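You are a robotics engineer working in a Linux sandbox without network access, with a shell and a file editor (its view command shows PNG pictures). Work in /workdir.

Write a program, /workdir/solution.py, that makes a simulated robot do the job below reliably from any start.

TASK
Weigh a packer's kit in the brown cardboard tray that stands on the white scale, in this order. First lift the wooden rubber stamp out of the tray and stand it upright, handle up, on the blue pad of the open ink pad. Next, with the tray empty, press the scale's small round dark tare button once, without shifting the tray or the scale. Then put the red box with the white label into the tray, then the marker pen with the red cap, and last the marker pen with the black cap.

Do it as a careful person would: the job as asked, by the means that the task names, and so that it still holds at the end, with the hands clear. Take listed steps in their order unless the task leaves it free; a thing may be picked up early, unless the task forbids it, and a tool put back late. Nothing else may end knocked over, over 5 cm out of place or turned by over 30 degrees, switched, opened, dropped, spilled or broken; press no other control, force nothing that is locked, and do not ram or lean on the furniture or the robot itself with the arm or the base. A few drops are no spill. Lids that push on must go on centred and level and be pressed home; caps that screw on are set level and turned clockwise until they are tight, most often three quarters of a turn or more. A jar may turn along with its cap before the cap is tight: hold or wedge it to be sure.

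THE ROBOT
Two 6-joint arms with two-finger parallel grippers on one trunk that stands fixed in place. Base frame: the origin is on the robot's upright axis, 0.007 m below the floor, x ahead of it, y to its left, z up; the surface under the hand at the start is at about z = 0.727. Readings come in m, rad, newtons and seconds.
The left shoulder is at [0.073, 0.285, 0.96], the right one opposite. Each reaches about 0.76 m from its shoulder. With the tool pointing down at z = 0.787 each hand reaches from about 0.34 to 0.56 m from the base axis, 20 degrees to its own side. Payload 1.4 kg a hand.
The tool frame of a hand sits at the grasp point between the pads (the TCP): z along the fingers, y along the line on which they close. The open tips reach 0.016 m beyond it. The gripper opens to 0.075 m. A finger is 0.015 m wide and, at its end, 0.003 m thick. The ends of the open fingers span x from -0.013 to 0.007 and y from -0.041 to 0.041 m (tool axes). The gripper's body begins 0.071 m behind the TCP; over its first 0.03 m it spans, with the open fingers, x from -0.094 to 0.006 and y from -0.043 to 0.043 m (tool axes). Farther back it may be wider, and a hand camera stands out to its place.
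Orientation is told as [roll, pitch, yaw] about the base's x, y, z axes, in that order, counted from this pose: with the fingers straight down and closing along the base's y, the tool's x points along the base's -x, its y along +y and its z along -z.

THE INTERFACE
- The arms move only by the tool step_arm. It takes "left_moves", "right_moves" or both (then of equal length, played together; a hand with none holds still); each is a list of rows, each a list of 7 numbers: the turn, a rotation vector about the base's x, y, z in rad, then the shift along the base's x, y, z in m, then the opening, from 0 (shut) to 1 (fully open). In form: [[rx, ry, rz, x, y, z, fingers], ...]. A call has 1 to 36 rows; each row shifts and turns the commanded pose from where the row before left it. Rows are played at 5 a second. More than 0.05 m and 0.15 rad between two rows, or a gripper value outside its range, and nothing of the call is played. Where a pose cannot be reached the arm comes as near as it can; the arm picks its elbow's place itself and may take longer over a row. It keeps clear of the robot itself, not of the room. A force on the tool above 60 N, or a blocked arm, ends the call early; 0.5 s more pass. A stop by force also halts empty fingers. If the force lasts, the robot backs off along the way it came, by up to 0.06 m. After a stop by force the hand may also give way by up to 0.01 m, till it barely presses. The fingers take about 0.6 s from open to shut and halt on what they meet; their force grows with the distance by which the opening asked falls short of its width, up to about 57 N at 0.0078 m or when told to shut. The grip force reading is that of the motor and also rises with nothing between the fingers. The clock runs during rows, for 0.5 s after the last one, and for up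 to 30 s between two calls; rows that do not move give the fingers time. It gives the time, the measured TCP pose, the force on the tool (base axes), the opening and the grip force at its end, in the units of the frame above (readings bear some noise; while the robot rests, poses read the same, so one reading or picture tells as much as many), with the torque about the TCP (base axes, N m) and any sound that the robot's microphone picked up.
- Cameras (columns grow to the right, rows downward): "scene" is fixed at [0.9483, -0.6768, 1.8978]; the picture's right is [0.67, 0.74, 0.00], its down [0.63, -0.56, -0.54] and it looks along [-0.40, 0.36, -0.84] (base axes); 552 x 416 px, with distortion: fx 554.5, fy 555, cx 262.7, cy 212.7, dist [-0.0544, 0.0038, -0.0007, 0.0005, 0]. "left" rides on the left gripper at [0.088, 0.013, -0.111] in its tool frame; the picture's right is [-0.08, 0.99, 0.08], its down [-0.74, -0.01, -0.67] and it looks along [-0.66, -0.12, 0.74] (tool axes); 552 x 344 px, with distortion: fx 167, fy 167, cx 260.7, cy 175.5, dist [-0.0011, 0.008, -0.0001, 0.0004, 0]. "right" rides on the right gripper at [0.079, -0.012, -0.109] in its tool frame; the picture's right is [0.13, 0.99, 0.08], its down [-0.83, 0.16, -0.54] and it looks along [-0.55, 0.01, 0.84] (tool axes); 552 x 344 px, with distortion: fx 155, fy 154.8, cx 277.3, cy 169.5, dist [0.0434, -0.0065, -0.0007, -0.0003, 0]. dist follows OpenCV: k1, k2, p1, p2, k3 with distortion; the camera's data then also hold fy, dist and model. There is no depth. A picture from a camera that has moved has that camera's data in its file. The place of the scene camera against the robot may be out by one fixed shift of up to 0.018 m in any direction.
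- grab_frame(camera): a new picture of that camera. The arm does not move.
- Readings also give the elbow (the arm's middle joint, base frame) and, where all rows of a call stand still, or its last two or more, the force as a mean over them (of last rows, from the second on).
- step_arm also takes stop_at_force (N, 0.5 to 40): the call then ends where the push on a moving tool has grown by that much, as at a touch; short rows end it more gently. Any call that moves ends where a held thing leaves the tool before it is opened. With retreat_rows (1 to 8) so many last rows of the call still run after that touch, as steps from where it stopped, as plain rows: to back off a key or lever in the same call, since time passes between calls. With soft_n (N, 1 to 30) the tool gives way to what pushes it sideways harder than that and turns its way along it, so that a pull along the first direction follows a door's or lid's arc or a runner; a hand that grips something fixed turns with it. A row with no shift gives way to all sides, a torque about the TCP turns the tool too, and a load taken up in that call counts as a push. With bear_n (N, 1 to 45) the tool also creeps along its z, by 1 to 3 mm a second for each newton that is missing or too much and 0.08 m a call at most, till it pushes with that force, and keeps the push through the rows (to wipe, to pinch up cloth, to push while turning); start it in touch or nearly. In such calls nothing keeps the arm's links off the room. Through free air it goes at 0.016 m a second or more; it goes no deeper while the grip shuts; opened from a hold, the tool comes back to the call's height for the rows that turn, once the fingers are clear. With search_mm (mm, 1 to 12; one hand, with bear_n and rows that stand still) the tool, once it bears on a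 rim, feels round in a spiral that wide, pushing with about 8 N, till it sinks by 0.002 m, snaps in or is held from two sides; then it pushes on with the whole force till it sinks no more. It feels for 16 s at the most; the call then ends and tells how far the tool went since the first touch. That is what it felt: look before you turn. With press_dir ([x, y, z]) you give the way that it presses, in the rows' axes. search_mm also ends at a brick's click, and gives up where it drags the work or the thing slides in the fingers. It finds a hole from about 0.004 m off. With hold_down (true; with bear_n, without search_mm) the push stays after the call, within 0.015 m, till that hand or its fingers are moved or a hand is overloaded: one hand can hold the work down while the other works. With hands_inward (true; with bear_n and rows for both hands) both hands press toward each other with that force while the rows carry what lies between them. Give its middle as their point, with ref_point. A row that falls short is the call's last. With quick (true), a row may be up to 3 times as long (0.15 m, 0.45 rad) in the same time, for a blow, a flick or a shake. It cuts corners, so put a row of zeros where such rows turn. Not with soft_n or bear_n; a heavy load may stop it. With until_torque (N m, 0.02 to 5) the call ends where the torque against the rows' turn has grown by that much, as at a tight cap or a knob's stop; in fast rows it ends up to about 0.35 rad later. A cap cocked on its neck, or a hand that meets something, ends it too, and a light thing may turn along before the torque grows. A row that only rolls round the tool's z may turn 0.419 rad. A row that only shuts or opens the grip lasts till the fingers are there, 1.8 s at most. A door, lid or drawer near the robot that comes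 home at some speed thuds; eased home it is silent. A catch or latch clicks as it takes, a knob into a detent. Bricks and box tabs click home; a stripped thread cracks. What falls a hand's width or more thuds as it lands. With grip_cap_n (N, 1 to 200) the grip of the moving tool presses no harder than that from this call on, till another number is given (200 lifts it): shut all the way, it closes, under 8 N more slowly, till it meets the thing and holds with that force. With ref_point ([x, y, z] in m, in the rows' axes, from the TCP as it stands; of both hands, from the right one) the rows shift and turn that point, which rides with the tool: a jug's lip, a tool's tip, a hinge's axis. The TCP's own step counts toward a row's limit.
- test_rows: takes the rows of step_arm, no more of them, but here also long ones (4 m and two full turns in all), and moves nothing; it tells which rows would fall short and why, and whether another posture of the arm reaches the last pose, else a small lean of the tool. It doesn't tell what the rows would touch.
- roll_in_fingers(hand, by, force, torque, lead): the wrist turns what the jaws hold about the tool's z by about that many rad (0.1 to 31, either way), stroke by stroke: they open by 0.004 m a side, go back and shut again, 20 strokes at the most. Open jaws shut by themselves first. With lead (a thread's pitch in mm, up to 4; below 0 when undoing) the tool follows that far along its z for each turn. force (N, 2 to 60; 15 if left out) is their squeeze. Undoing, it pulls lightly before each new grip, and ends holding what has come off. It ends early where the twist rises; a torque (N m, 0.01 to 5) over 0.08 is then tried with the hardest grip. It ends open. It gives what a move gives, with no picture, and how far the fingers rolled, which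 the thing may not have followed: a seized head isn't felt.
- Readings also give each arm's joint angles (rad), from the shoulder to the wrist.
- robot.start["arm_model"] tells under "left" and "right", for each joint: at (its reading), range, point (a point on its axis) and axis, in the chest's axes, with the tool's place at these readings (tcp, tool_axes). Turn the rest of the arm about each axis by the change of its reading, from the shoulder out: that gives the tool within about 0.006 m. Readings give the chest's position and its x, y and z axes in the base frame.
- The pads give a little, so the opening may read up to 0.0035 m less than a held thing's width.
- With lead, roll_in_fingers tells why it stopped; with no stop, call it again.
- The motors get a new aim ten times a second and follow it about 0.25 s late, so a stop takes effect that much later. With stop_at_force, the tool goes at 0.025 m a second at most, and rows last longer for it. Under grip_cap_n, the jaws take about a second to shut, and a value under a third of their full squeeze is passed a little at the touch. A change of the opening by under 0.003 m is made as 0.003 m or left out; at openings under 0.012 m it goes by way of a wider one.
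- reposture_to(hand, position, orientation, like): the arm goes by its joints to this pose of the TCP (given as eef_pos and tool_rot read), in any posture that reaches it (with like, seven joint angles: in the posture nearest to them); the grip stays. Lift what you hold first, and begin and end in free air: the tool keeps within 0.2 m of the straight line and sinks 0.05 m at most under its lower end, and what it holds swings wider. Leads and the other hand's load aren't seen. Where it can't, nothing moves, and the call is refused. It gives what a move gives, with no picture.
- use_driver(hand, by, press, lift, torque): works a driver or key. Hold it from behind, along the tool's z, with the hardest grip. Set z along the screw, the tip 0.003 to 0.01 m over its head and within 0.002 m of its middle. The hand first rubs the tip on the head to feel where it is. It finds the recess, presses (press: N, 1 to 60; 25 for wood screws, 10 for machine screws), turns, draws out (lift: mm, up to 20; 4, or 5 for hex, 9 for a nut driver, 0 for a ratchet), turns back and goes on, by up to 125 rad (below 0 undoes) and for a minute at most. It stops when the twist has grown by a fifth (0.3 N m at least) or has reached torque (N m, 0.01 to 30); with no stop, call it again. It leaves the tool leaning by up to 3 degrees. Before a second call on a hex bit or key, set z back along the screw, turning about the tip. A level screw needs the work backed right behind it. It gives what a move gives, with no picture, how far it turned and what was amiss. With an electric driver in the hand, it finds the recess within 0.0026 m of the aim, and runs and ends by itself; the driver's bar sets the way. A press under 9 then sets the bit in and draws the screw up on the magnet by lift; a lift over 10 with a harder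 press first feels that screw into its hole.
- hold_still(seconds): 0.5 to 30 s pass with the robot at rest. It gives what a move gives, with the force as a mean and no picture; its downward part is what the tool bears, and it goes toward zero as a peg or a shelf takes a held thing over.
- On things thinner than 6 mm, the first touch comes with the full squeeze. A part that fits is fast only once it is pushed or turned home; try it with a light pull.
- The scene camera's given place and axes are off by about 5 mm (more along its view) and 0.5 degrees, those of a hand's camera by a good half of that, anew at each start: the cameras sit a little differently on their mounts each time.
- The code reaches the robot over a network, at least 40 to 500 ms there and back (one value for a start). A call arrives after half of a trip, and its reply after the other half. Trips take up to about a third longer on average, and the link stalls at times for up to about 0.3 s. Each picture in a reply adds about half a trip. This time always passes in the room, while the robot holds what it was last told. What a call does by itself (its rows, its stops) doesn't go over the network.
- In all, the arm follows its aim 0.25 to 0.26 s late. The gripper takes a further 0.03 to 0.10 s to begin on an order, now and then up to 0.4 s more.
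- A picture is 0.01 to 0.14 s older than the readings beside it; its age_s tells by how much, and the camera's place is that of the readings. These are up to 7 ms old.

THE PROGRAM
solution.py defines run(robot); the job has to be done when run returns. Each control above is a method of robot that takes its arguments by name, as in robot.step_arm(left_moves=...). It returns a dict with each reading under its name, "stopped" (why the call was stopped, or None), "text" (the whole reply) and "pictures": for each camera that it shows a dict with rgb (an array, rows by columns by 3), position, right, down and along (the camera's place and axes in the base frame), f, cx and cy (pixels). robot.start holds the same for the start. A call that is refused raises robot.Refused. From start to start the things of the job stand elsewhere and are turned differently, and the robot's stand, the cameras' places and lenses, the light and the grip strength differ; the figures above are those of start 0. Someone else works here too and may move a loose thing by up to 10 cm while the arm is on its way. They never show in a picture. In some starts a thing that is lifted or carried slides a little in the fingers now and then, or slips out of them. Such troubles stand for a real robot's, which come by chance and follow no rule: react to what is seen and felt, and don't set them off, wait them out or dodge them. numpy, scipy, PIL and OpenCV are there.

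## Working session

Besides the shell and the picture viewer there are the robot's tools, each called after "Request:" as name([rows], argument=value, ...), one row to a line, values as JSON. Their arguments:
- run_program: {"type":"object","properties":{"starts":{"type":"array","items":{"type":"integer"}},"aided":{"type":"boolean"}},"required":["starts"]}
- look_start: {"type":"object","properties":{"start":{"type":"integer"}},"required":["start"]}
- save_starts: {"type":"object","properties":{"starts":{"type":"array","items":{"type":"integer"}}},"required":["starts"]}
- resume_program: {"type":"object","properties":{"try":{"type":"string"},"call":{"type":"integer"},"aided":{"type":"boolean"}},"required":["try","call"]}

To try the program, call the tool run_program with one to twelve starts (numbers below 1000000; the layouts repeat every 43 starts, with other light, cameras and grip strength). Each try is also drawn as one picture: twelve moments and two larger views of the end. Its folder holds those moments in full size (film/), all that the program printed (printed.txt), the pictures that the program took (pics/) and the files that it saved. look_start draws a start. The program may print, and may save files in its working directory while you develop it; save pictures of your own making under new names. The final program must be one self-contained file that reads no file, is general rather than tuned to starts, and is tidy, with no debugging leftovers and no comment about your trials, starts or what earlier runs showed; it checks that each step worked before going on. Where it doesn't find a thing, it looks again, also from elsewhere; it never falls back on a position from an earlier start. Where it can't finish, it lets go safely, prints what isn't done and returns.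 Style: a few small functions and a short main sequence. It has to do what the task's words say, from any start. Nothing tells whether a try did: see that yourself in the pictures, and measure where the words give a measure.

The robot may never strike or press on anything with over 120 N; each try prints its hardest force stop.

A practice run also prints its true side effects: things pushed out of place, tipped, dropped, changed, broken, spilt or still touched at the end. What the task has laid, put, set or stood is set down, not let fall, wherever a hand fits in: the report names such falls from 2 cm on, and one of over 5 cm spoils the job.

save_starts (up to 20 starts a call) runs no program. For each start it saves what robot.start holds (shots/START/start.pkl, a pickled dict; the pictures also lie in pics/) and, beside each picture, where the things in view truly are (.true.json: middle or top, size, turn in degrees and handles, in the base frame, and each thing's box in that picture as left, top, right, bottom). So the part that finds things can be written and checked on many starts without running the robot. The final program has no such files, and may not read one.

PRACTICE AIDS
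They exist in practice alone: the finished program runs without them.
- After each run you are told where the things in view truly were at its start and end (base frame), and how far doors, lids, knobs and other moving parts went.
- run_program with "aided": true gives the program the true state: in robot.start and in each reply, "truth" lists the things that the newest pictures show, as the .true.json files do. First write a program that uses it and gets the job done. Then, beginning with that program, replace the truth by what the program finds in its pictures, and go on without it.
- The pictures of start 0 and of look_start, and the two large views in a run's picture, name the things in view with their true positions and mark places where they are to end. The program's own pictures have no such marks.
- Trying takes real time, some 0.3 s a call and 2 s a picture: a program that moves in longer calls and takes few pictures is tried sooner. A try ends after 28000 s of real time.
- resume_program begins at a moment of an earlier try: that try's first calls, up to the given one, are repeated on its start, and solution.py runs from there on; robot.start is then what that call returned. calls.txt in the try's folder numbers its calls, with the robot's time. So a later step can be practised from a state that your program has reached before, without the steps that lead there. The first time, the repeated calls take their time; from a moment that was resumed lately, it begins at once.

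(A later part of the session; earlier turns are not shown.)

```bash
cd /workdir; cat src/i_job.py; cat dev/tail.py dev/build.sh
```

```text
# ---------------------------------------------------------------- the steps of the job

GOALS = {"stamp": (places_on_pad, "ink pad"), "box": (places_by_wall, "tray"),
         "red pen": (places_beside_box, "tray"), "black pen": (places_beside_box, "tray")}
# Newtons for shutting and for holding. The box is a light carton: a lower cap keeps the jaws from tightening again.
SQUEEZE = {"stamp": (25, 25), "box": (4, 2), "red pen": (20, 20), "black pen": (20, 20)}
WIDTHS = {"stamp": (0.03,), "box": (0.069, 0.034), "red pen": (0.017,), "black pen": (0.017,)}
BUTTON = shift(-0.056, 0.112, 0.002)
TRIES = 7


def park(bench, *hands):
    for hand in hands:
        rest = shift(0.29, 0.46 if hand.side == "left" else -0.46, bench.table + 0.25) @ FINGERS_DOWN
        if np.linalg.norm((rest - hand.pose)[:3, 3]) > 0.05:
            hand.follow(route(bench, hand, rest))


def travel(bench, hand, goal):
    park(bench, *(other for other in bench.hands if other is not hand))
    bench.active = hand
    if not hand.load and hand.opening < 1:
        hand.set_fingers(FULL_GAP, grip_cap_n=200)
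    hand.follow(route(bench, hand, goal))
    hand.creep(goal, 0.01, 0.015)


def look_from_above(bench, name):
    hand, pose = best_pose(bench, name, viewpoints(bench, name), FULL_GAP)
    travel(bench, hand, pose)
    return bench.look(hand, name, 0.2)


def find(bench, name):
    """Look for a thing from the working hand, from above, and with all cameras while the hands are away."""
    if bench.look(bench.active, name):
        return
    with suppress(Trouble):
        if look_from_above(bench, name):
            return
    park(bench, *bench.hands)
    if not any(bench.look(camera, name, 0.5) for camera in (None, *bench.hands)):
        if "pen" not in name or not has_arrived(bench, name):
            raise Trouble(f"the {name} is not to be seen")
        print(f"The {name} was let go inside the tray and shows nowhere else, so it lies hidden there.")


def take_stock(bench):
    if bench.survey():
        park(bench, *bench.hands)
        for name in bench.survey():
            find(bench, name)
    for hand in bench.hands:
        bench.look(hand, "tray")


def hover_over(bench, name):
    """Bring the best hand over a thing, choosing again if the thing turns out to lie elsewhere."""
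    for _ in range(4):
        planned = bench.things[name]
        grip = best_grip(bench, name, GOALS[name][0](bench, name)) or best_grip(bench, name, places_on_table(bench, name))
        if not grip:
            raise Trouble(f"no hand can take the {name}")
        hand, hold = grip
        bench.tried_grasps.append(planned @ hold)
        travel(bench, hand, shift(z=HOVER + 0.02) @ planned @ hold)
        bench.see(hand, name)
        if is_near(bench.things[name], planned, 0.022, 12) and np.isfinite(strain(hand, bench.things[name] @ hold)):
            return hand, hold
    raise Trouble(f"the {name} does not stay in place")


def straddle(hand, grasp):
    """The box barely fits: lower one finger beside it, lean on it, then bring the other one down."""
    tips = {side: shift(0, side * FULL_GAP / 2, 0.016) for side in (1, -1)}
    tilts = {side: grasp @ tip @ turn("x", side * 11) @ inverse(tip) for side, tip in tips.items()}
    side = max(tilts, key=lambda side: min(hand.posture(tilts[side])[1], 0.3))
    tilted, outward = tilts[side], side * grasp[:3, 1]
    hand.creep(shift(*(0.006 * outward + 0.025 * UP)) @ tilted, 0.003, 0.005)
    hand.creep(shift(*(0.006 * outward + 0.005 * UP)) @ tilted, 0.003, 0.002)
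    hand.creep(shift(*(-0.005 * outward + 0.005 * UP)) @ tilted, 0.002, 0.002)
    return shift(*(-0.007 * outward)) @ grasp


def pick(bench, name):
    hand, hold = hover_over(bench, name)
    grasp, others = bench.things[name] @ hold, without(bench.things, name)
    hand.opening = max([gap for gap in np.linspace(NARROW_GAP[name], OPEN_GAP[name], 5)
                        if clearance(carried(grasp, hand_skin(gap)), others) > 0.003], default=NARROW_GAP[name]) / FULL_GAP
    hand.creep(shift(z=0.035) @ grasp, 0.004, 0.005)
    bench.see(hand, name)
    grasp = hand.within_reach(bench.things[name] @ hold)
    if (abs(twist_between(hand.pose, grasp)) > (0.25, 0.25, 0.25, 0.012, 0.012, 0.06)).any():
        raise Trouble(f"the {name} has moved")
    sink = max(bench.table + 0.001 - carried(grasp, hand_skin(hand.gap))[:, 2].min(), 0)
    bench.handled.add(name)
    hand.creep(straddle(hand, grasp) if name == "box" else shift(z=sink) @ grasp, 0.002)
    if (hand.pose - grasp)[2, 3] > sink + 0.007:
        raise Trouble(f"the fingers did not get down round the {name}")
    hand.set_fingers(0, sink, grip_cap_n=SQUEEZE[name][0])
    if min(abs(hand.gap - width) for width in WIDTHS[name]) > 0.005:
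        raise Trouble(f"the fingers missed the {name}")
    hand.load, hand.held_gap = {name: inverse(hand.pose) @ bench.things.pop(name)}, hand.gap
    hand.load[name][1, 3] = 0
    hand.step((0, 0, 0, 0, 0, 0.03), grip_cap_n=SQUEEZE[name][1])
    return hand


def let_go(bench, hand, gap):
    for name, hold in hand.load.items():
        bench.things[name] = settled(name, hand.pose @ hold, bench.things, bench.table)
    hand.load = {}
    hand.set_fingers(gap)
    start = hand.pose
    for height in (0.012, 0.03, HOVER):
        hand.creep(shift(z=height) @ start, 0.008, 0.008)


def put(bench, hand, places, support=None):
    """Set the held thing down, looking again at it and at its place on the way down."""
    name, = hand.load

    def release_pose():
        cost, tool = best_release(bench, hand, name, inverse(hand.load[name]), places(bench, name))
        if np.isinf(cost):
            raise Trouble(f"the {name} cannot be set down as it is held")
        return tool

    goal, seen = release_pose(), not support
    for height in (HOVER + 0.01, 0.054, 0.034, 0.015):
        if height > HOVER or np.linalg.norm(twist_between(hand.pose, goal)[:5] * (0.1, 0.1, 0.1, 1, 1)) > 0.03:
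            travel(bench, hand, shift(z=HOVER + 0.01) @ goal)
        if height < HOVER:
            hand.creep(shift(z=height) @ goal, 0.002, 0.004)
        seen |= bench.look(hand, support or "tray")
        if not seen:
            raise Trouble(f"the {hand.side} hand's camera does not show the {support}")
        goal = release_pose()
    hand.creep(shift(z=-0.002) @ goal, 0.002)
    let_go(bench, hand, RELEASE_GAP[name])


def free_hand(bench):
    """Set down on the table whatever the working hand still holds, and lift the hand clear."""
    hand = bench.active
    hand.wait_for_fingers()
    hand.held_gap = hand.gap
    if hand.load and hand.gap > 0.008:
        spots = places_on_table(bench, *hand.load)
        try:
            return put(bench, hand, lambda *_: spots)
        except Trouble as trouble:
            print(f"Lowering the load where it is: {trouble}")
            hand.held_gap = 0
            hand.wait_for_fingers()
        for _ in range(30):
            if hand.load and hand.gap > 0.008 and hand.force[2] < TOUCH:
                hand.step((0, 0, 0, 0, 0, -0.006))
    let_go(bench, hand, hand.gap + 0.015)


def has_arrived(bench, name):
    local = inverse(bench.things[GOALS[name][1]]) @ bench.things[name]
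    extent = abs(carried(local, skin(name))).max(0)
    if name == "stamp":
        return local[2, 2] > 0.98 and (extent < (0.05, 0.031, 0.088)).all()
    return (extent[:2] < (0.078, 0.068)).all() and local[2, 3] < 0.052


def bring(bench, name):
    """Take a thing to its place and see that it is there, trying again after a miss or a slip."""
    for _ in range(TRIES):
        try:
            put(bench, pick(bench, name), *GOALS[name])
        except Trouble as trouble:
            print(f"While bringing the {name}: {trouble}")
            free_hand(bench)
        find(bench, name)
        if has_arrived(bench, name):
            return
    raise Trouble(f"the {name} has not got to the {GOALS[name][1]}")


def press_tare(bench):
    """Press the button with shut fingers, a little deeper at each step, until it clicks."""
    button = bench.things["scale"] @ BUTTON @ shift(z=0.005)
    choices = [(abs(pitch) / 15 + abs(side) / 8, button @ turn("ZX", (yaw, side)) @ on_tips(pitch))
               for yaw, side, pitch in product(range(0, 360, 15), (0, -10, 10, -20, 20), (0, 10, 20, 30))]
    hand, tool = best_pose(bench, "scale", choices, 0)
    pose = inverse(bench.things["scale"]) @ tool
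    hand.heard = ""
    for _ in range(3):
        travel(bench, hand, shift(z=HOVER + 0.015) @ bench.things["scale"] @ pose)
        bench.see(hand, "scale")
        hand.set_fingers(0, grip_cap_n=10)
        hand.creep(shift(z=0.02) @ bench.things["scale"] @ pose, 0.003, 0.005)
        bench.see(hand, "scale")
        hand.creep(bench.things["scale"] @ pose)
        for _ in range(16):
            if "click" not in hand.heard and hand.force[2] < 2 * TOUCH:
                hand.step((0, 0, 0, 0, 0, -0.002))
        hand.creep(shift(z=HOVER) @ hand.pose, 0.01, 0.01)
        if "click" in hand.heard:
            return
    raise Trouble("the tare button did not click")


def check_all(bench):
    """With the hands clear, see that each thing is still in its place."""
    for name in GOALS:
        park(bench, *bench.hands)
        if bench.look(None, name) and not has_arrived(bench, name):
            if look_from_above(bench, name) and not has_arrived(bench, name):
                bring(bench, name)


def run(robot):
    bench = Bench(robot)
    steps = {"find the things": lambda: take_stock(bench),
             "stand the stamp on the ink pad": lambda: bring(bench, "stamp"),
             "press the tare button": lambda: press_tare(bench),
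             "put the box into the tray": lambda: bring(bench, "box"),
             "put the red pen into the tray": lambda: bring(bench, "red pen"),
             "put the black pen into the tray": lambda: bring(bench, "black pen"),
             "check the result": lambda: check_all(bench)}
    try:
        for label in list(steps):
            steps[label]()
            del steps[label]
    except (Trouble, robot.Refused) as trouble:
        print(f"Giving up: {trouble}")
        with suppress(Trouble, robot.Refused):
            free_hand(bench)
    with suppress(Trouble, robot.Refused):
        park(bench, *bench.hands)
    print("Not done: " + "; ".join(steps) if steps else "Done.")


# ======== development only
import copy, pickle, time, traceback
np.set_printoptions(suppress=True, precision=3, linewidth=200)
def _tw(t): return '['+' '.join('%.1f'%v for v in np.multiply(t,[57.3]*3+[1000]*3))+']'
def _ps(p): return '(%.0f %.0f %.0f|%.0f %.0f %.0f)'%(*(p[:3,3]*1000),*Rotation.from_matrix(p[:3,:3]).as_euler('ZYX',degrees=True))
class _Rec:
    def __init__(s,robot): s.robot=robot; s.start=robot.start; s.log=[('start',None,robot.start)]; s.Refused=robot.Refused; s.n=0; s.t=0
    def __getattr__(s,k):
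        def f(**a):
            r=getattr(s.robot,k)(**a); s.log.append((k,a,r)); s.n+=1; s.t=r.get('time_s',s.t)
            odd={k:v for k,v in r.items() if k=='heard' or 'reach' in k or (k=='stopped' and v)}
            if odd: print('   !',s.n,str(odd)[:260])
            return r
        return f
def _spy():
    g=globals()
    def wrap(owner,name,after):
        f=getattr(owner,name) if owner else g[name]
        def w(*a,**k):
            r=f(*a,**k); after(r,*a,**k); return r
        setattr(owner,name,w) if owner else g.update({name:w})
    M=[]; B=[]
    wrap(Bench,'match',lambda r,b,view,hand,name,*a:M.append((r,copy.copy(view))))
    def ab(r,*a):
        best=max(M,key=lambda m:m[0][0]); B.append((*best,'%d/%d'%([m is best for m in M].index(True),len(M)))); M.clear()
    wrap(Bench,'adopt_best',ab)
    def lk(r,b,hand,name,*a,**k):
        best,view,_=B[-1]
        print(b.robot.n,'look',hand and hand.side,name,r,*[x[2] for x in B],' '.join('%s%.2f'%(k[:3],v) for k,v in best[1].items() if v>0.1 and k[:3]!='fin'),_ps(b.things[name]),hand and 'err'+_tw(hand.error),*[_ps(p) for p in (hand.load.values() if hand else ())])
        if '_SHOW' in g: g['_SHOW'](b.robot.n,view,best[2])
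        B.clear()
    wrap(Bench,'look',lk)
    wrap(Hand,'creep',lambda r,h,goal,tol=.0015,lee=.0015:(lee<.0016 or np.linalg.norm(twist_between(h.pose,goal)[3:])>tol+lee) and print(h.robot.n,'  crept',_tw(twist_between(h.pose,goal)),'F',h.force))
    wrap(Hand,'set_fingers',lambda r,h,*a,**k:print(h.robot.n,'  fingers',h.gap,h.robot.log[-1][2][h.side+'_grip_force'],'F',h.force,'t',h.robot.t))
    wrap(None,'best_grip',lambda r,b,n,p:print(b.robot.n,'PLAN',n,r and (r[0].side,_ps(r[1]),np.degrees(r[0].posture(b.things[n]@r[1])[0]).round())))
    wrap(Bench,'survey',lambda r,b,*a:print('survey',r,b.table,{n:_ps(p) for n,p in b.things.items()}))
_spy(); _run=run
def run(robot):
    rec=_Rec(robot); t0=time.process_time()
    if '_SHOW' not in globals():
        import builtins; F=open('trace.txt','w',buffering=1)
        def pr(*a):
            builtins.print(*a,file=F)
            if isinstance(a[0],str) and not a[0].startswith(('survey','   !')): builtins.print(' '.join(map(str,a))[-300:])
        globals()['print']=pr
    try: _run(rec)
    except Exception: print(traceback.format_exc())
    finally:
        print('calls',rec.n,'robot time',rec.t,'cpu %.0f'%(time.process_time()-t0))
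        if '_SHOW' not in globals(): pickle.dump(rec.log,open('log.pkl','wb'))
#!/bin/bash
cd /workdir; if [ "$1" = final ]; then cat src/*.py > solution.py; else cat src/*.py dev/tail.py > solution.py; fi; python -m pyflakes solution.py 2>/dev/null; python -c "import solution"; rm -rf __pycache__
```

```bash
cd /workdir; cut -c1-230 runs/019_start19/trace.txt | head -110; cat dev/gf.py dev/gb.py dev/tr.sh
```

```text
survey [] 0.7372795324662877 {'tray': '(467 22 755|83 0 -0)', 'ink pad': '(492 246 751|96 0 -0)', 'box': '(374 -179 755|-140 -0 0)', 'red pen': '(675 -288 746|144 0 0)', 'black pen': '(701 85 746|-160 0 0)', 'scale': '(467 22 755|
2 look left tray True 0/1 tra0.95 ink0.90 box0.94 bla0.84 sca0.94 sta0.82 (468 22 755|83 0 -0) err[1.1 -0.2 1.4 10.8 -11.3 12.0]
3 look right tray True 0/1 tra0.89 ink0.92 box0.74 red0.68 sca0.95 sta0.73 (467 22 755|83 0 -0) err[-0.7 0.7 -2.0 11.0 -18.1 11.9]
3 PLAN stamp ('left', '(1 3 19|75 10 180)', array([-33.,  10.,   1.,  10.]))
6 look left stamp True 3/5 0/2 tra0.91 ink0.83 box0.99 bla0.87 sca0.20 sta0.74 (468 21 798|83 0 -0) err[0.5 1.1 0.7 16.3 -9.6 10.9]
10 look left stamp True 0/2 0/1 tra0.90 ink0.78 box0.98 sca0.55 sta0.80 (468 21 798|83 0 -0) err[0.4 1.0 0.8 16.9 -7.0 10.5]
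13   crept [0.3 0.1 0.2 -0.6 0.2 -0.6] F [0.6, -1.0, 1.4]
15   fingers 0.0295 22.8 F [-0.8, 0.8, 0.8] t 30.2
18 look left ink pad True 0/1 tra0.99 ink0.89 red0.62 bla0.78 sca0.91 sta0.78 (493 245 751|96 0 0) err[-0.9 0.9 0.9 15.4 -10.0 13.5] (1 1 19|75 3 -172)
21 look left ink pad True 0/1 tra0.99 ink0.88 red0.68 bla0.42 sca0.89 sta0.78 (493 245 751|96 0 0) err[-1.0 0.8 1.0 15.9 -9.4 14.1] (1 1 19|75 3 -172)
24 look left ink pad True 0/1 tra0.99 ink0.88 red0.65 bla0.12 sca0.90 sta0.75 (493 245 751|96 0 0) err[-1.0 0.8 1.0 16.3 -9.4 14.0] (1 1 20|75 3 -172)
26 look left ink pad True 0/1 tra0.99 ink0.82 red0.64 sca0.83 sta0.74 (494 244 751|96 0 0) err[-0.9 0.7 0.9 16.7 -8.8 13.5] (2 1 19|75 3 -172)
34   crept [-0.1 0.2 0.0 -1.1 -0.7 -1.3] F [-1.2, 0.9, 4.2]
36   fingers 0.0547 0.0 F [-0.6, 1.3, 0.5] t 57.9
41 look left stamp True 2/5 1/4 tra0.98 ink0.88 red0.67 sca0.91 sta0.64 (495 246 794|96 -0 -1) err[-0.9 0.9 0.9 16.7 -9.6 13.1]
44 look right scale True 0/1 tra0.96 ink0.29 bla0.91 sca0.98 (467 21 755|83 0 -0) err[-1.4 1.2 -2.2 18.4 -24.5 11.1]
46   fingers 0.0 44.7 F [1.4, 2.5, 1.3] t 86.9
49 look right scale True 0/1 tra0.95 bla0.86 sca0.96 (468 21 755|83 0 -0) err[-1.6 1.3 -2.1 19.5 -25.5 10.5]
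52   crept [-0.0 -0.2 -0.2 0.5 -0.4 -0.4] F [0.8, 0.1, 2.0]
   ! 60 {'heard': 'click'}
62 PLAN box ('right', '(0 3 22|-90 15 -180)', array([ 26.,   6., -13., -73.]))
64   fingers 0.0749 0.0 F [1.1, 0.7, -2.2] t 110.1
66 look right box True 0/1 tra0.81 box0.98 sca0.94 (374 -178 755|-139 -0 0) err[-0.2 1.7 -1.5 16.9 -19.2 11.2]
69 look right box True 0/1 tra0.90 box0.98 sca0.95 (373 -179 755|-140 -0 0) err[-0.1 1.5 -1.6 15.3 -19.6 11.4]
75   crept [-0.3 0.4 0.1 -0.3 -0.6 -1.2] F [0.2, 0.7, 2.0]
77   fingers 0.0677 6.7 F [-0.5, -0.7, 1.0] t 133.7
   ! 78 {'heard': 'crack'}
   ! 79 {'stopped': 'stopped in row 15 (right hand): the held thing left the tool; the commanded pose is now the measured one'}
While bringing the box: stopped in row 15 (right hand): the held thing left the tool; the commanded pose is now the measured one
85   fingers 0.0151 0.0 F [-1.0, -1.4, 0.2] t 148.3
89 look right box True 4/5 0/5 tra0.92 ink0.94 red0.69 bla0.87 sca0.97 sta0.60 box0.66 (385 -140 755|-108 -0 0) err[-0.5 1.5 -2.0 14.7 -20.1 12.0]
89 PLAN box ('right', '(0 3 22|-90 15 -180)', array([ 30.,  12., -11., -45.]))
91   fingers 0.0749 0.2 F [-1.0, -0.8, -1.6] t 159.3
93 look right box True 1/5 0/5 tra0.83 red0.39 bla0.35 sca0.88 box0.79 (383 -144 755|-108 -0 0) err[-2.8 2.3 -1.9 11.7 -16.4 21.9]
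96 look right box True 2/5 1/5 tra0.78 red0.36 bla0.54 sca0.83 box0.78 (381 -144 755|-108 -0 -0) err[-2.2 1.6 -2.3 8.4 -19.6 20.4]
101   crept [0.3 0.6 -0.3 -4.8 -11.5 -3.6] F [0.1, 1.2, 7.1]
101   crept [10.4 -2.7 2.6 -4.9 -17.5 -15.3] F [0.1, 1.2, 7.1]
While bringing the box: the fingers did not get down round the box
104   fingers 0.0749 0.1 F [-0.3, 0.4, 8.2] t 183.5
109 look right box True 4/5 1/5 tra0.76 red0.39 bla0.45 sca0.77 box0.79 (382 -144 755|-108 0 -0) err[-2.5 2.1 -2.6 13.2 -17.2 20.9]
109 PLAN box ('right', '(0 4 21|-90 10 180)', array([ 27.,  10.,  -5., -42.]))
111 look right box True 1/5 1/5 tra0.84 red0.46 bla0.41 sca0.90 box0.78 (382 -143 755|-108 -0 0) err[-3.0 2.4 -2.3 10.8 -15.1 23.6]
114 look right box True 1/5 0/5 tra0.84 bla0.30 sca0.86 box0.78 (383 -143 755|-108 -0 0) err[-3.0 1.8 -2.3 11.3 -17.9 21.6]
119   crept [0.3 -0.3 -0.1 -3.0 -10.1 -4.0] F [-2.5, -1.4, 8.5]
119   crept [10.6 -3.6 1.8 -3.7 -15.9 -15.8] F [-2.5, -1.4, 8.5]
While bringing the box: the fingers did not get down round the box
122   fingers 0.0749 0.0 F [0.4, -0.1, 9.3] t 217.1
127 look right box True 4/5 0/5 tra0.80 red0.41 bla0.46 sca0.84 box0.80 (382 -143 755|-108 -0 0) err[-2.8 2.0 -2.7 14.0 -15.6 22.2]
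127 PLAN box ('right', '(0 3 22|-90 15 -180)', array([ 28.,  14.,  -9., -43.]))
129 look right box True 0/5 1/5 tra0.81 red0.38 bla0.77 sca0.85 box0.78 (383 -142 755|-109 -0 0) err[-2.9 2.0 -2.8 10.0 -14.0 22.4]
132 look right box True 2/5 0/5 tra0.80 red0.36 bla0.48 sca0.88 box0.78 (381 -141 755|-109 -0 -0) err[-2.5 1.5 -3.3 8.7 -17.2 20.3]
137   crept [0.2 0.1 0.0 -3.9 -10.5 -3.5] F [-2.5, -0.8, 9.2]
137   crept [10.2 -3.4 2.9 -4.1 -16.5 -15.1] F [-2.5, -0.8, 9.2]
While bringing the box: the fingers did not get down round the box
140   fingers 0.0749 0.1 F [-1.4, -0.1, 7.6] t 250.7
145 look right box True 2/5 0/5 tra0.78 red0.42 bla0.77 sca0.82 box0.79 (383 -142 755|-109 -0 -0) err[-2.7 2.0 -2.9 13.8 -13.3 20.9]
145 PLAN box ('right', '(-0 -2 22|-90 30 -180)', array([ 34.,  23., -21., -46.]))
147 look right box True 2/5 0/5 tra0.82 bla0.32 sca0.85 box0.78 (389 -144 755|-108 -0 0) err[0.5 4.2 -1.5 19.1 -23.0 15.7]
150 look right box True 0/5 1/5 tra0.86 sca0.63 box0.68 (389 -145 755|-108 -0 0) err[-0.1 2.8 -1.1 16.4 -22.1 13.5]
156   crept [-0.1 -0.2 0.0 1.2 -0.1 1.4] F [-0.8, -0.3, 2.4]
158   fingers 0.0637 3.6 F [-0.9, 0.3, 1.7] t 285.9
While bringing the box: the fingers missed the box
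161   fingers 0.0745 0.0 F [-0.6, 1.2, 1.5] t 290.2
165 look right box True 3/5 0/5 tra0.87 sca0.94 box0.77 (390 -151 755|-107 -0 0) err[0.3 3.7 -1.0 19.3 -23.4 14.7]
165 PLAN box ('right', '(0 3 22|-90 15 -180)', array([ 30.,  14., -13., -45.]))
167 look right box True 4/5 1/5 tra0.79 red0.40 bla0.82 sca0.86 box0.78 (385 -148 755|-109 -0 -0) err[-2.8 2.0 -2.9 14.7 -13.8 22.1]
170 look right box True 4/5 1/5 tra0.79 red0.44 bla0.54 sca0.81 box0.79 (384 -148 755|-109 -0 -0) err[-1.8 2.2 -3.0 12.5 -17.7 20.0]
176   crept [0.0 0.3 -0.1 -4.1 -10.3 -2.8] F [-2.3, 0.4, 8.4]
176   crept [10.1 -3.1 2.8 -4.3 -16.3 -14.4] F [-2.3, 0.4, 8.4]
While bringing the box: the fingers did not get down round the box
179   fingers 0.0749 0.7 F [-0.9, 0.4, 8.5] t 324.1
184 look right box True 4/5 1/5 tra0.78 red0.39 bla0.80 sca0.74 box0.79 (384 -147 755|-109 0 -0) err[-2.6 2.2 -3.2 16.3 -13.7 20.9]
184 PLAN box ('right', '(-0 -3 22|-90 35 180)', array([ 36.,  26., -26., -47.]))
186 look right box True 2/5 1/5 tra0.86 sca0.92 box0.76 (390 -150 755|-107 -0 0) err[0.6 3.8 -1.0 19.8 -23.8 14.4]
189 look right box True 2/5 1/5 tra0.81 sca0.74 box0.67 (388 -151 755|-108 -0 0) err[-0.1 2.5 -1.2 17.1 -23.0 12.3]
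195   crept [-0.3 -0.1 -0.3 1.7 -0.2 -0.2] F [-1.6, -0.8, 2.1]
197   fingers 0.0634 4.4 F [-0.2, 0.6, 2.1] t 360.3
While bringing the box: the fingers missed the box
200   fingers 0.0749 0.0 F [0.1, 0.2, 1.7] t 364.6
204 look right box True 4/5 1/5 tra0.89 sca0.95 box0.77 (389 -157 755|-107 -0 0) err[0.3 3.3 -1.2 19.9 -24.0 13.4]
Giving up: the box has not got to the tray
207   fingers 0.0749 0.0 F [0.3, -0.9, -2.3] t 376.9
Not done: put the box into the tray; put the red pen into the tray; put the black pen into the tray; check the result
calls 212 robot time 390.0 cpu 84
import sys,pickle,glob,numpy as np
d=glob.glob('/workdir/runs/'+sys.argv[1])[-1]; L=pickle.load(open(d+'/log.pkl','rb'))
h=sys.argv[4]
for i,(k,a,r) in enumerate(l[:3] for l in L):
    if int(sys.argv[2])<=i<=int(sys.argv[3]) and h+'_finger_gap' in r:
        print(i,k,{x:y for x,y in (a or {}).items() if 'moves' not in x},np.round(np.array(r[h+'_eef_pos'])*1000,1),r[h+'_finger_gap'],r[h+'_grip_force'],r[h+'_force'],r[h+'_wrist_torque'],r.get('heard'),r['time_s'])
import sys,pickle,glob,numpy as np
for d in sorted(sum((glob.glob('/workdir/runs/'+a) for a in sys.argv[1:]),[])):
    try: L=pickle.load(open(d+'/log.pkl','rb'))
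    except Exception: continue
    cap={}; out=[]
    for i,(k,a,r) in enumerate(l[:3] for l in L):
        if k=='step_arm':
            h='left' if 'left_moves' in a else 'right'; cap[h]=a.get('grip_cap_n',cap.get(h))
            if 0.05<r[h+'_finger_gap']<0.072 and a[h+'_moves'][-1][6]*0.075<r[h+'_finger_gap']-0.0002 and r[h+'_grip_force']>1: out.append((cap[h],r[h+'_finger_gap'],r[h+'_grip_force']))
    if out:
        print(d[-12:],out[0][0],' '.join('%.1f/%.1f'%(g*1000,f) for _,g,f in out[:14]))
#!/bin/bash
# tr.sh run from to : trace lines by call number
awk -v a=$2 -v b=$3 '{ if ($1+0>0) n=$1+0; if (n>=a && n<=b) print }' /workdir/runs/$1/trace.txt | cut -c1-${4:-170}
```

```bash
cd /workdir; ls runs/019_start19 runs/019_start19/film
```

```text
runs/019_start19:
calls.txt
film
film.png
log.pkl
pics
printed.txt
solution.py
trace.txt

runs/019_start19/film:
00_0s.png
01_23s.png
02_43s.png
03_72s.png
04_92s.png
05_117s.png
06_140s.png
07_177s.png
08_213s.png
09_270s.png
10_318s.png
11_390s.png
```

```bash
cd /workdir; python dev/gf.py 019_start19 72 86 right; python dev/gb.py '01[2-9]*'; python - <<'E'
import pickle
L=pickle.load(open('runs/019_start19/log.pkl','rb'))
for i in (76,77,78,79): print(i,L[i][1] if i!=79 else '',L[i][2]['text'][:900])
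E
```

```text
72 step_arm {} [ 367.2 -152.3  778.6] 0.0749 0.0 [-0.7, -0.7, 2.5] [0.05, 0.07, 0.01] None 126.5
73 step_arm {} [ 358.3 -160.3  776.3] 0.0749 0.1 [3.0, 2.4, -1.7] [-0.01, 0.02, -0.04] None 127.8
74 step_arm {} [ 356.5 -165.4  770.7] 0.0749 0.1 [2.5, 2.7, -1.2] [-0.05, -0.03, -0.05] None 129.3
75 step_arm {} [ 354.2 -165.1  766.4] 0.0749 0.1 [0.2, 0.7, 2.0] [0.0, -0.01, -0.02] None 130.4
76 step_arm {'grip_cap_n': 4} [ 353.4 -165.7  764.7] 0.0677 6.9 [-0.8, -0.3, 2.0] [0.04, -0.04, -0.06] None 132.5
77 hold_still {'seconds': 0.5} [ 353.4 -165.7  764.7] 0.0677 6.7 [-0.5, -0.7, 1.0] [0.03, -0.06, -0.06] None 133.7
78 step_arm {'grip_cap_n': 2} [ 351.3 -166.   793.9] 0.0634 4.3 [2.2, -0.2, -1.8] [-0.02, 0.02, 0.03] crack 135.9
79 step_arm {} [381.7 -96.1 857.1] 0.0439 0.1 [-2.3, -2.4, -1.9] [0.0, 0.01, 0.07] None 140.4
80 hold_still {'seconds': 0.5} [381.5 -95.9 857.1] 0.0259 0.0 [-1.0, -1.5, -0.5] [0.01, 0.0, 0.06] None 141.6
81 hold_still {'seconds': 0.5} [381.5 -95.9 857.1] 0.0058 0.1 [-0.8, -0.3, -0.7] [-0.04, 0.0, 0.03] None 142.8
82 hold_still {'seconds': 0.5} [381.7 -96.3 857.2] 0.0 16.2 [-0.9, 0.4, 0.6] [0.0, 0.01, 0.04] None 144.0
83 hold_still {'seconds': 0.5} [381.7 -96.3 857.2] 0.0 16.1 [-0.1, -0.2, 0.1] [0.0, -0.03, -0.01] None 145.2
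84 step_arm {} [381.6 -96.  857.2] 0.0151 0.1 [-0.9, 0.2, -0.1] [0.03, -0.03, 0.04] None 147.1
85 hold_still {'seconds': 0.5} [381.6 -96.  857.2] 0.0151 0.0 [-1.0, -1.4, 0.2] [0.0, 0.01, -0.02] None 148.3
86 step_arm {} [380.7 -96.6 864.3] 0.0151 0.1 [-0.6, 0.0, -2.3] [0.03, -0.07, -0.01] None 149.6
s/012_start0 6 68.9/6.7 68.9/6.3 68.9/6.3 68.9/7.1 68.9/6.7 68.9/6.7 68.9/6.6 68.9/6.3 68.9/6.8 68.9/6.9 68.9/6.5 68.9/7.1 68.9/6.8 68.9/6.7
s/012_start2 6 68.8/3.1 68.8/4.1 68.8/3.6 68.8/3.4 68.8/3.4 68.8/3.6 68.8/4.0 68.8/3.8 68.8/3.6 64.1/10.1 56.2/13.4 56.0/4.1 56.0/4.3 56.0/4.2
s/012_start3 6 69.7/9.2 69.7/9.3 69.7/9.4 69.7/9.6 69.7/9.0 69.7/9.2 69.7/9.2 69.7/9.2 69.7/9.4 69.7/9.6 69.7/8.6 69.7/9.2 69.7/9.5 69.7/9.1
s/012_start5 6 68.8/6.1 68.8/6.4 68.8/5.9 68.8/6.3 68.8/6.6 68.8/6.4 68.8/6.3 68.8/5.8 68.8/6.6 68.8/6.3 68.8/6.7 68.8/6.3 68.8/5.9 68.8/6.4
s/012_start6 6 69.4/8.4 69.4/8.5 69.4/8.6 69.4/9.0 69.4/8.9 69.4/8.6 69.4/8.3 69.4/8.2 69.4/8.4 69.4/8.3 69.4/8.6 69.4/8.5 69.4/9.0 69.4/8.8
s/012_start8 6 68.2/9.8 68.2/9.5 68.2/9.9 68.2/9.3 68.2/9.7 68.2/9.4 68.2/9.7 68.2/9.3 68.2/10.0 68.2/9.6 68.2/9.7 68.2/10.1 68.2/9.9 68.2/10.3
/018_start10 4 70.0/2.7 70.0/3.0 69.8/2.7 69.8/3.0 69.8/2.2 69.8/2.6 69.8/2.9 69.8/2.9 69.8/2.7 69.8/2.7
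/018_start13 4 69.3/7.7 69.3/6.5 69.3/6.5 69.3/6.0 69.3/5.7 69.3/5.6 69.3/6.6 69.3/5.9 69.3/5.9
/018_start16 4 68.8/4.3 68.8/4.6 68.8/4.2 68.8/4.1 68.8/4.3 68.8/4.4 68.8/4.8 68.8/4.5 68.8/4.2 68.8/4.7
s/018_start2 4 67.7/6.3 67.7/5.4 67.7/6.0 67.7/5.6 67.7/5.4 67.7/5.4 67.7/6.0 67.7/5.6 67.7/5.5
/018_start28 4 69.5/2.8 69.5/2.6 69.5/3.5 69.5/2.9 69.5/3.1 69.5/2.8 69.5/3.3 69.5/2.9 69.5/3.1 69.5/2.9 69.5/3.1 69.5/3.2 69.5/3.2 69.5/3.0
/018_start35 4 69.1/4.4 69.1/4.7 69.1/4.5 69.1/4.2 69.1/5.0 69.1/3.8 69.1/4.3 69.1/4.7 69.1/4.4 69.1/4.4 69.1/3.7 69.1/4.2 69.1/4.3 69.1/4.1
s/018_start5 4 69.1/3.1 69.1/3.3 69.1/3.3 69.1/3.5 69.1/2.8 69.1/3.5 69.1/3.0 69.1/3.3 69.1/3.7 69.1/3.2
/019_start12 4 69.8/2.7 69.8/3.1 69.6/2.7 69.6/2.0 69.6/2.6 69.6/3.2 69.6/2.9 69.6/2.8 69.6/2.6 69.8/3.3
/019_start13 4 69.3/7.0 69.3/6.0 69.3/6.1 69.3/5.9 69.3/5.9 69.3/5.6 69.3/5.9 69.3/6.1 69.3/6.2 69.3/6.0 69.3/5.7 69.3/5.4
/019_start15 4 69.6/2.7 69.6/2.9 69.6/2.5 69.6/2.9 69.6/3.0 69.6/2.9 69.6/2.8 69.6/3.0 69.6/2.8 69.6/2.8 69.6/3.2
/019_start19 4 67.7/6.9 63.4/4.3 63.7/3.5 63.4/4.1
/019_start30 4 68.3/3.8 68.3/3.2 68.3/3.7 68.3/3.9 68.3/4.0 68.3/3.8 68.3/3.4 68.3/3.7 68.3/3.8 68.3/4.0 68.3/3.7 68.3/3.3 68.3/4.1 68.3/4.1
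/019_start33 4 69.7/3.0 69.7/2.7 69.7/2.5 69.7/3.3 69.7/3.4 69.7/3.4 69.7/3.2 69.7/3.4 69.7/3.3 69.7/2.8 69.7/3.6
/019_start34 4 69.6/2.6 69.6/2.5 69.6/2.6 69.6/2.5 69.6/2.8 69.6/2.5 69.6/2.7 69.6/2.0 69.6/2.9 69.6/2.7 69.6/2.8 69.6/2.6
/019_start36 4 67.1/4.9 67.1/5.1 67.1/5.5 67.1/5.2 67.1/5.4 67.1/5.3 67.1/5.0 67.1/5.3 67.1/5.1 67.1/5.1
76 {'right_moves': [[0.0, 0.0, 0.0, 0.0, 0.0, 0.0, 0.0], [0.0, 0.0, 0.0, 0.0, 0.0, 0.0, 0.0], [0.0, 0.0, 0.0, 0.0, 0.0, 0.0, 0.0], [0.0, 0.0, 0.0, 0.0, 0.0, 0.0, 0.0], [0.0, 0.0, 0.0, 0.0, 0.0, 0.0, 0.0]], 'grip_cap_n': 4} time_s: 132.5
left_eef_pos: [0.2761, 0.469, 0.9767]
left_tool_rot: [0.014, -0.017, -0.019]
left_force: [-0.1, -0.7, -2.2]
left_mean force: [-0.13, -0.83, -2.18]
left_wrist_torque: [0.05, -0.05, 0.0]
left_finger_gap: 0.0547
left_grip_force: 0.1
left_joint angles: [-0.574, 0.122, 0.0, 1.705, 1.292, 1.573, -0.592]
left_elbow: [0.1039, 0.3281, 1.222]
right_eef_pos: [0.3534, -0.1657, 0.7647]
right_tool_rot: [0.024, -0.275, -0.841]
right_force: [-0.8, -0.3, 2.0]
right_mean force: [-0.66, -0.03, 2.04]
right_wrist_torque: [0.04, -0.04, -0.06]
right_finger_gap: 0.0677
right_grip_force: 6.9
right_joint angles: [0.435, 0.468, 0.0, 2.169, 0.398, 1.827, 1.258]
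right_elbow: [0.1859, -0.2409, 1.196]
right joints allow a turn about the tool's z of: [0.698, -3.491]
chest position: [-0.0, -0.0, 0.96]
chest axes: [[1.0, 0.0, 0.0], [0.0, 1.0, 0.0], [0.0, 0.0, 1.0]]
77 {'seconds': 0.5} time_s: 133.7
left_eef_pos: [0.2761, 0.469, 0.9767]
left_tool_rot: [0.014, -0.017, -0.019]
left_force: [0.2, -0.7, -2.0]
left_mean force: [0.1, -0.62, -1.93]
left_wrist_torque: [0.06, -0.03, 0.01]
left_finger_gap: 0.0547
left_grip_force: 0.1
left_joint angles: [-0.574, 0.122, 0.0, 1.705, 1.292, 1.573, -0.592]
left_elbow: [0.1039, 0.3281, 1.222]
right_eef_pos: [0.3534, -0.1657, 0.7647]
right_tool_rot: [0.024, -0.275, -0.841]
right_force: [-0.5, -0.7, 1.0]
right_mean force: [-1.17, -0.5, 2.06]
right_wrist_torque: [0.03, -0.06, -0.06]
right_finger_gap: 0.0677
right_grip_force: 6.7
right_joint angles: [0.435, 0.468, 0.0, 2.169, 0.398, 1.827, 1.258]
right_elbow: [0.1859, -0.2409, 1.196]
chest position: [-0.0, -0.0, 0.96]
chest axes: [[1.0, 0.0, 0.0], [0.0, 1.0, 0.0], [0.0, 0.0, 1.0]]
78 {'right_moves': [[0.011443463241646787, -0.024706032567456626, 7.96522877340051e-07, 0.0064976627591152684, 0.0030094251591552814, 0.015918031956666683, 0.0], [0.0, 0.0, 0.0, 0.0, 0.0, 0.0075, 0.0], [0.0, 0.0, 0.0, 0.0, 0.0, 0.0075, 0.0], [0.0, 0.0, 0.0, 0.0, 0.0, 0.0075, 0.0], [0.0, 0.0, 0.0, 0.0, 0.0, 0.0, 0.0]], 'grip_cap_n': 2} time_s: 135.9
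left_eef_pos: [0.2761, 0.469, 0.9767]
left_tool_rot: [0.014, -0.017, -0.019]
left_force: [1.0, -0.5, -1.8]
left_wrist_torque: [0.04, 0.0, 0.01]
left_finger_gap: 0.0547
left_grip_force: 0.1
left_joint angles: [-0.574, 0.122, 0.0, 1.705, 1.292, 1.573, -0.592]
left_elbow: [0.1039, 0.3281, 1.222]
right_eef_pos: [0.3513, -0.166, 0.7939]
right_tool_rot: [0.016, -0.276, -0.839]
right_force: [2.2, -0.2, -1.8]
right_wrist_torque: [-0.02, 0.02, 0.03]
right_finger_gap: 0.0634
right_grip_force: 4.3
right_joint angles: [0.436, 0.386, 0.0, 2.138, 0.518, 1.829, 1.26]
right_elbow: [0.168, -0.2501, 1.2051]
right joints allow a turn about the tool's z of: [0.698, -3.491]
chest position: [-0.0, -0.0, 0.96]
chest axes: [[1.0, 0.0, 0.0], [0.0, 1.0, 0.0], [0.0, 0.0, 1.0]]
heard: crack
79  time_s: 140.4
left_eef_pos: [0.2762, 0.469, 0.9764]
left_tool_rot: [0.014, -0.017, -0.019]
left_force: [0.0, -0.3, 0.0]
left_wrist_torque: [0.02, 0.01, -0.03]
left_finger_gap: 0.0547
left_grip_force: 0.0
left_joint angles: [-0.572, 0.122, 0.0, 1.707, 1.29, 1.573, -0.592]
left_elbow: [0.1039, 0.3281, 1.222]
right_eef_pos: [0.3817, -0.0961, 0.8571]
right_tool_rot: [-0.007, -0.173, -0.072]
right_force: [-2.3, -2.4, -1.9]
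right_wrist_torque: [0.0, 0.01, 0.07]
right_finger_gap: 0.0439
right_grip_force: 0.1
right_joint angles: [0.545, 0.504, 0.0, 1.669, 0.833, 1.676, 0.609]
right_elbow: [0.186, -0.223, 1.1911]
right joints allow a turn about the tool's z of: [1.396, -2.793]
chest position: [-0.0, -0.0, 0.96]
chest axes: [[1.0, 0.0, 0.0], [0.0, 1.0, 0.0], [0.0, 0.0, 1.0]]
stopped in row 15 (right hand): the held thing left the tool; the commanded pose is now the measured one
```

View /workdir/runs/019_start19/film.png

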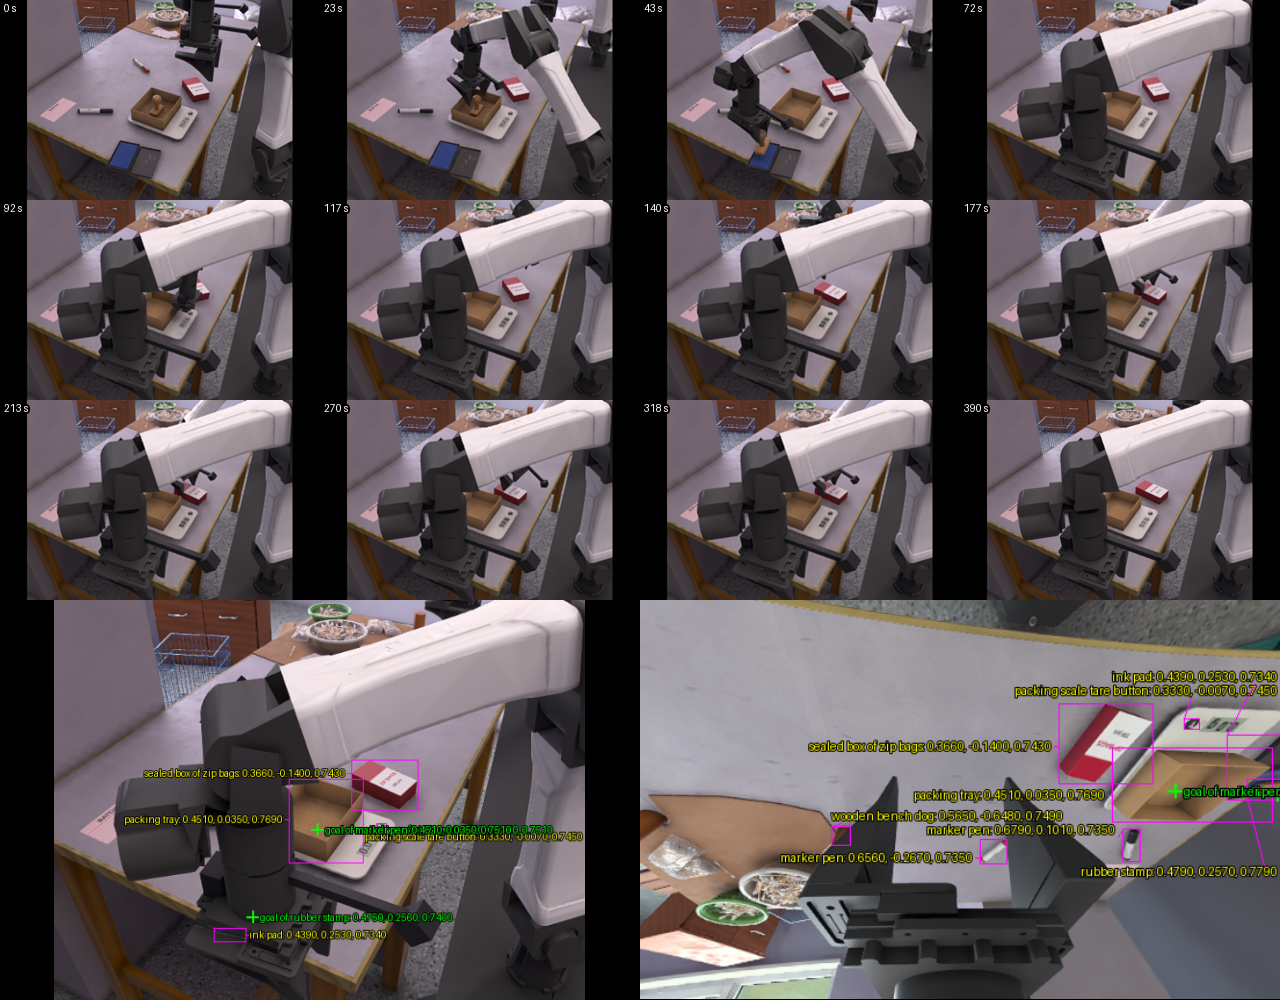

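```bash
cd /workdir; for r in 013 014 015 016 017; do echo == $r; grep -n -A32 "^def run" runs/${r}_start2/solution.py | tail -34 | cut -c1-200; cut -c1-220 runs/${r}_start2/printed.txt | head -40; done
```

```text
== 013
1:def run(robot):
2-    def p(t,r): print(t,r['right_finger_gap'],r['right_grip_force'],r.get('heard'),r['time_s'])
3-    for cap in (7,7.9,9,10,11,12,13,14,15,17,19,22):
4-        r=robot.step_arm(right_moves=[[0]*7]*3,grip_cap_n=cap); p(cap,r)
5-        if r.get('heard'): break
7 0.0653 6.0 None 131.8
7.9 0.0653 6.3 None 133.2
9 0.0653 6.1 None 134.6
10 0.0653 6.8 None 136.1
11 0.0628 9.7 crack 137.7
== 014
1:def run(robot):
2-    h='right'
3-    def f(r): return '%.1f/%.1f%s'%(r[h+'_finger_gap']*1000,r[h+'_grip_force'],r.get('heard') or '')
4-    def go(o,n=4,**k): return robot.step_arm(**{h+'_moves':[[0]*6+[o]]*n},**k)
5-    for cap in (2,3,4,4,5,5):
6-        t=robot.hold_still(seconds=0.5)['time_s']
7-        rs=[go(0,grip_cap_n=cap)]+[robot.hold_still(seconds=0.5) for _ in range(3)]
8-        g=rs[-1][h+'_finger_gap']
9-        fr=[go((g-0.0008)/0.075),go((g-0.0008)/0.075,grip_cap_n=200),robot.hold_still(seconds=0.5)]
10-        print(cap,'%.1fs'%(rs[0]['time_s']-t),*map(f,rs),'freeze',*map(f,fr),'open',f(go(1)))
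11-    for w in (70,69.4,69,68.6,68.2):
12-        print(w,f(go(w/75)),f(robot.hold_still(seconds=0.5)),f(go(1)))
2 1.8s 69.3/1.6 69.3/1.9 69.3/2.1 69.3/1.6 freeze 69.3/1.8 66.4/6.1 69.5/0.1 open 74.5/0.0
3 2.2s 66.8/5.3 66.8/4.8 66.8/5.5 66.8/5.7 freeze 66.8/5.4 66.8/5.6 66.8/5.5 open 74.7/0.1
4 2.1s 66.8/4.7 66.8/4.9 66.8/4.5 66.8/5.4 freeze 66.8/5.0 66.8/5.1 66.8/5.3 open 74.7/0.1
4 2.0s 66.8/5.2 66.8/4.7 66.8/4.9 66.8/4.5 freeze 66.8/4.3 65.3/2.9 65.3/3.3 open 75.1/0.1
5 2.2s 64.6/6.6 64.6/6.2 64.6/6.9 64.6/6.4 freeze 64.6/6.8 64.6/6.5 64.6/6.4 open 74.7/0.0
5 2.2s 65.3/2.8 65.3/3.6 65.3/3.5 65.3/3.8 freeze 65.3/3.0 62.8/7.7crack 62.6/7.2 open 74.7/0.0
70 69.7/0.0 69.7/0.1 74.7/0.1
69.4 69.7/0.1 69.7/0.1 74.7/0.0
69 68.8/0.0 68.8/0.0 74.7/0.0
68.6 68.8/0.0 68.8/0.1 74.7/0.1
68.2 67.7/0.1 67.7/0.0 74.7/0.0
== 015
1:def run(robot):
2-    h='right'
3-    def f(r): return '%.1f/%.1f%s'%(r[h+'_finger_gap']*1000,r[h+'_grip_force'],r.get('heard') or '')
4-    def go(o,n=4,**k): return robot.step_arm(**{h+'_moves':[[0]*6+[o]]*n},**k)
5-    h='left'
6-    for cap in (1,2,3,4,6,8,15):
7-        t=go(1,1)['time_s']; r=go(0.0,1,grip_cap_n=cap); r2=robot.hold_still(seconds=0.5)
8-        print('free',cap,'%.1f'%(r['time_s']-t),f(r),'%.1f'%(r2['time_s']-t),f(r2))
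9-    h='right'
10-    for cap in (1,2,2.5,3,3.5,4,5,6):
11-        out=[]
12-        for _ in range(4):
13-            out+=[f(go(0,grip_cap_n=cap)),f(robot.hold_still(seconds=1)),'|']; go(1)
14-        print(cap,*out)
free 1 5.6 0.0/13.0 6.9 0.0/13.9
free 2 5.4 0.2/0.0 6.7 0.2/0.2
free 3 5.7 0.2/0.1 7.0 0.2/0.0
free 4 5.6 0.2/0.1 7.0 0.2/0.1
free 6 5.6 0.2/0.1 6.8 0.2/0.0
free 8 5.4 0.0/0.1 6.7 0.0/0.0
free 15 5.4 0.0/0.2 6.6 0.0/0.1
1 69.5/2.0 69.5/1.3 | 69.3/1.5 69.3/1.6 | 69.3/2.1 69.3/2.2 | 69.3/2.3 69.3/1.5 |
2 69.3/1.3 69.3/2.1 | 69.3/1.8 69.3/1.3 | 69.3/1.6 69.3/1.9 | 69.3/2.1 69.3/1.7 |
2.5 69.3/1.7 69.3/2.1 | 69.3/1.0 69.3/1.5 | 69.3/1.1 69.3/1.9 | 66.6/5.9 66.6/5.8 |
3 66.8/5.4 66.8/5.6 | 66.2/6.1 66.2/5.5 | 66.8/3.6 66.8/3.8 | 66.6/4.2 66.6/4.2 |
3.5 66.4/4.3 66.4/4.3 | 66.8/3.4 66.8/3.3 | 66.4/4.0 66.4/3.8 | 66.6/3.8 66.6/3.8 |
4 66.8/4.0 66.6/2.7 | 66.4/4.4 66.4/4.5 | 66.8/3.2 66.8/2.9 | 66.6/4.7 66.6/4.3 |
5 66.8/3.5 66.6/3.3 | 66.1/6.0 66.1/6.1 | 66.6/3.3 66.6/3.2 | 66.6/3.2 66.6/3.7 |
6 66.4/4.0 66.4/4.5 | 65.2/6.2 65.2/6.4 | 65.0/6.6 65.0/6.6 | 64.6/6.2 64.6/6.4 |
== 016
1:def run(robot):
2-    def f(r): return '%.1f/%.1f%s'%(r[h+'_finger_gap']*1000,r[h+'_grip_force'],r.get('heard') or '')
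3-    def go(o,n=2,**k): return robot.step_arm(**{h+'_moves':[[0]*6+[o]]*n},**k)
4-    for h in ('left','right'):
5-        go(1,grip_cap_n=200); out=[]
6-        for i in range(18):
7-            w=71-0.2*i
8-            out+=['%.1f:'%w,f(go(w/75)),f(robot.hold_still(seconds=0.5)),'|']; go(1)
9-        print(*out)
71.0: 70.7/0.2 70.7/0.0 | 70.8: 70.7/0.0 70.7/0.2 | 70.6: 70.7/0.1 70.7/0.0 | 70.4: 70.7/0.1 70.7/0.1 | 70.2: 69.8/0.1 69.8/0.0 | 70.0: 69.8/0.1 69.8/0.0 | 69.8: 69.8/0.2 69.8/0.1 | 69.6: 69.8/0.1 69.8/0.1 | 69.4: 69.8/0
71.0: 70.9/0.0 70.9/0.0 | 70.8: 70.9/0.0 70.9/0.0 | 70.6: 70.9/0.3 70.9/0.4 | 70.4: 70.0/0.3 70.0/0.1 | 70.2: 70.0/0.1 70.0/0.1 | 70.0: 70.0/0.5 70.0/0.3 | 69.8: 70.0/0.5 70.0/0.8 | 69.6: 70.0/0.0 70.0/0.2 | 69.4: 69.3/1
== 017
3:def run(robot):
4-    h='right'
5-    def f(r): return '%.1f/%.1f%s %s z%.1f'%(r[h+'_finger_gap']*1000,r[h+'_grip_force'],r.get('heard') or '',r[h+'_force'],r[h+'_eef_pos'][2]*1000)
6-    for rows in ROWS+[[[0,0,0,0,0,-0.003,0],[0]*7]]*4+[[[0,0,0,0,0.003,0,0],[0]*7]]*3:
7-        print(f(robot.step_arm(right_moves=rows,grip_cap_n=3.5)))
68.8/3.5 [0.7, 0.9, 0.6] z783.9
68.8/3.5 [2.9, 3.0, 1.9] z779.0
68.8/3.9 [2.2, 1.5, 2.4] z778.8
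68.8/3.6 [1.6, 0.9, 3.7] z778.7
68.8/3.5 [2.3, 2.3, 4.7] z778.6
68.8/3.4 [2.4, 3.5, 5.4] z778.2
68.9/4.3 [2.1, 3.8, 7.6] z777.6
68.8/4.0 [-2.7, -4.4, 8.4] z777.4
68.8/4.0 [-3.1, -4.6, 5.9] z777.3
68.8/3.8 [-3.1, -5.9, 6.3] z777.3
```

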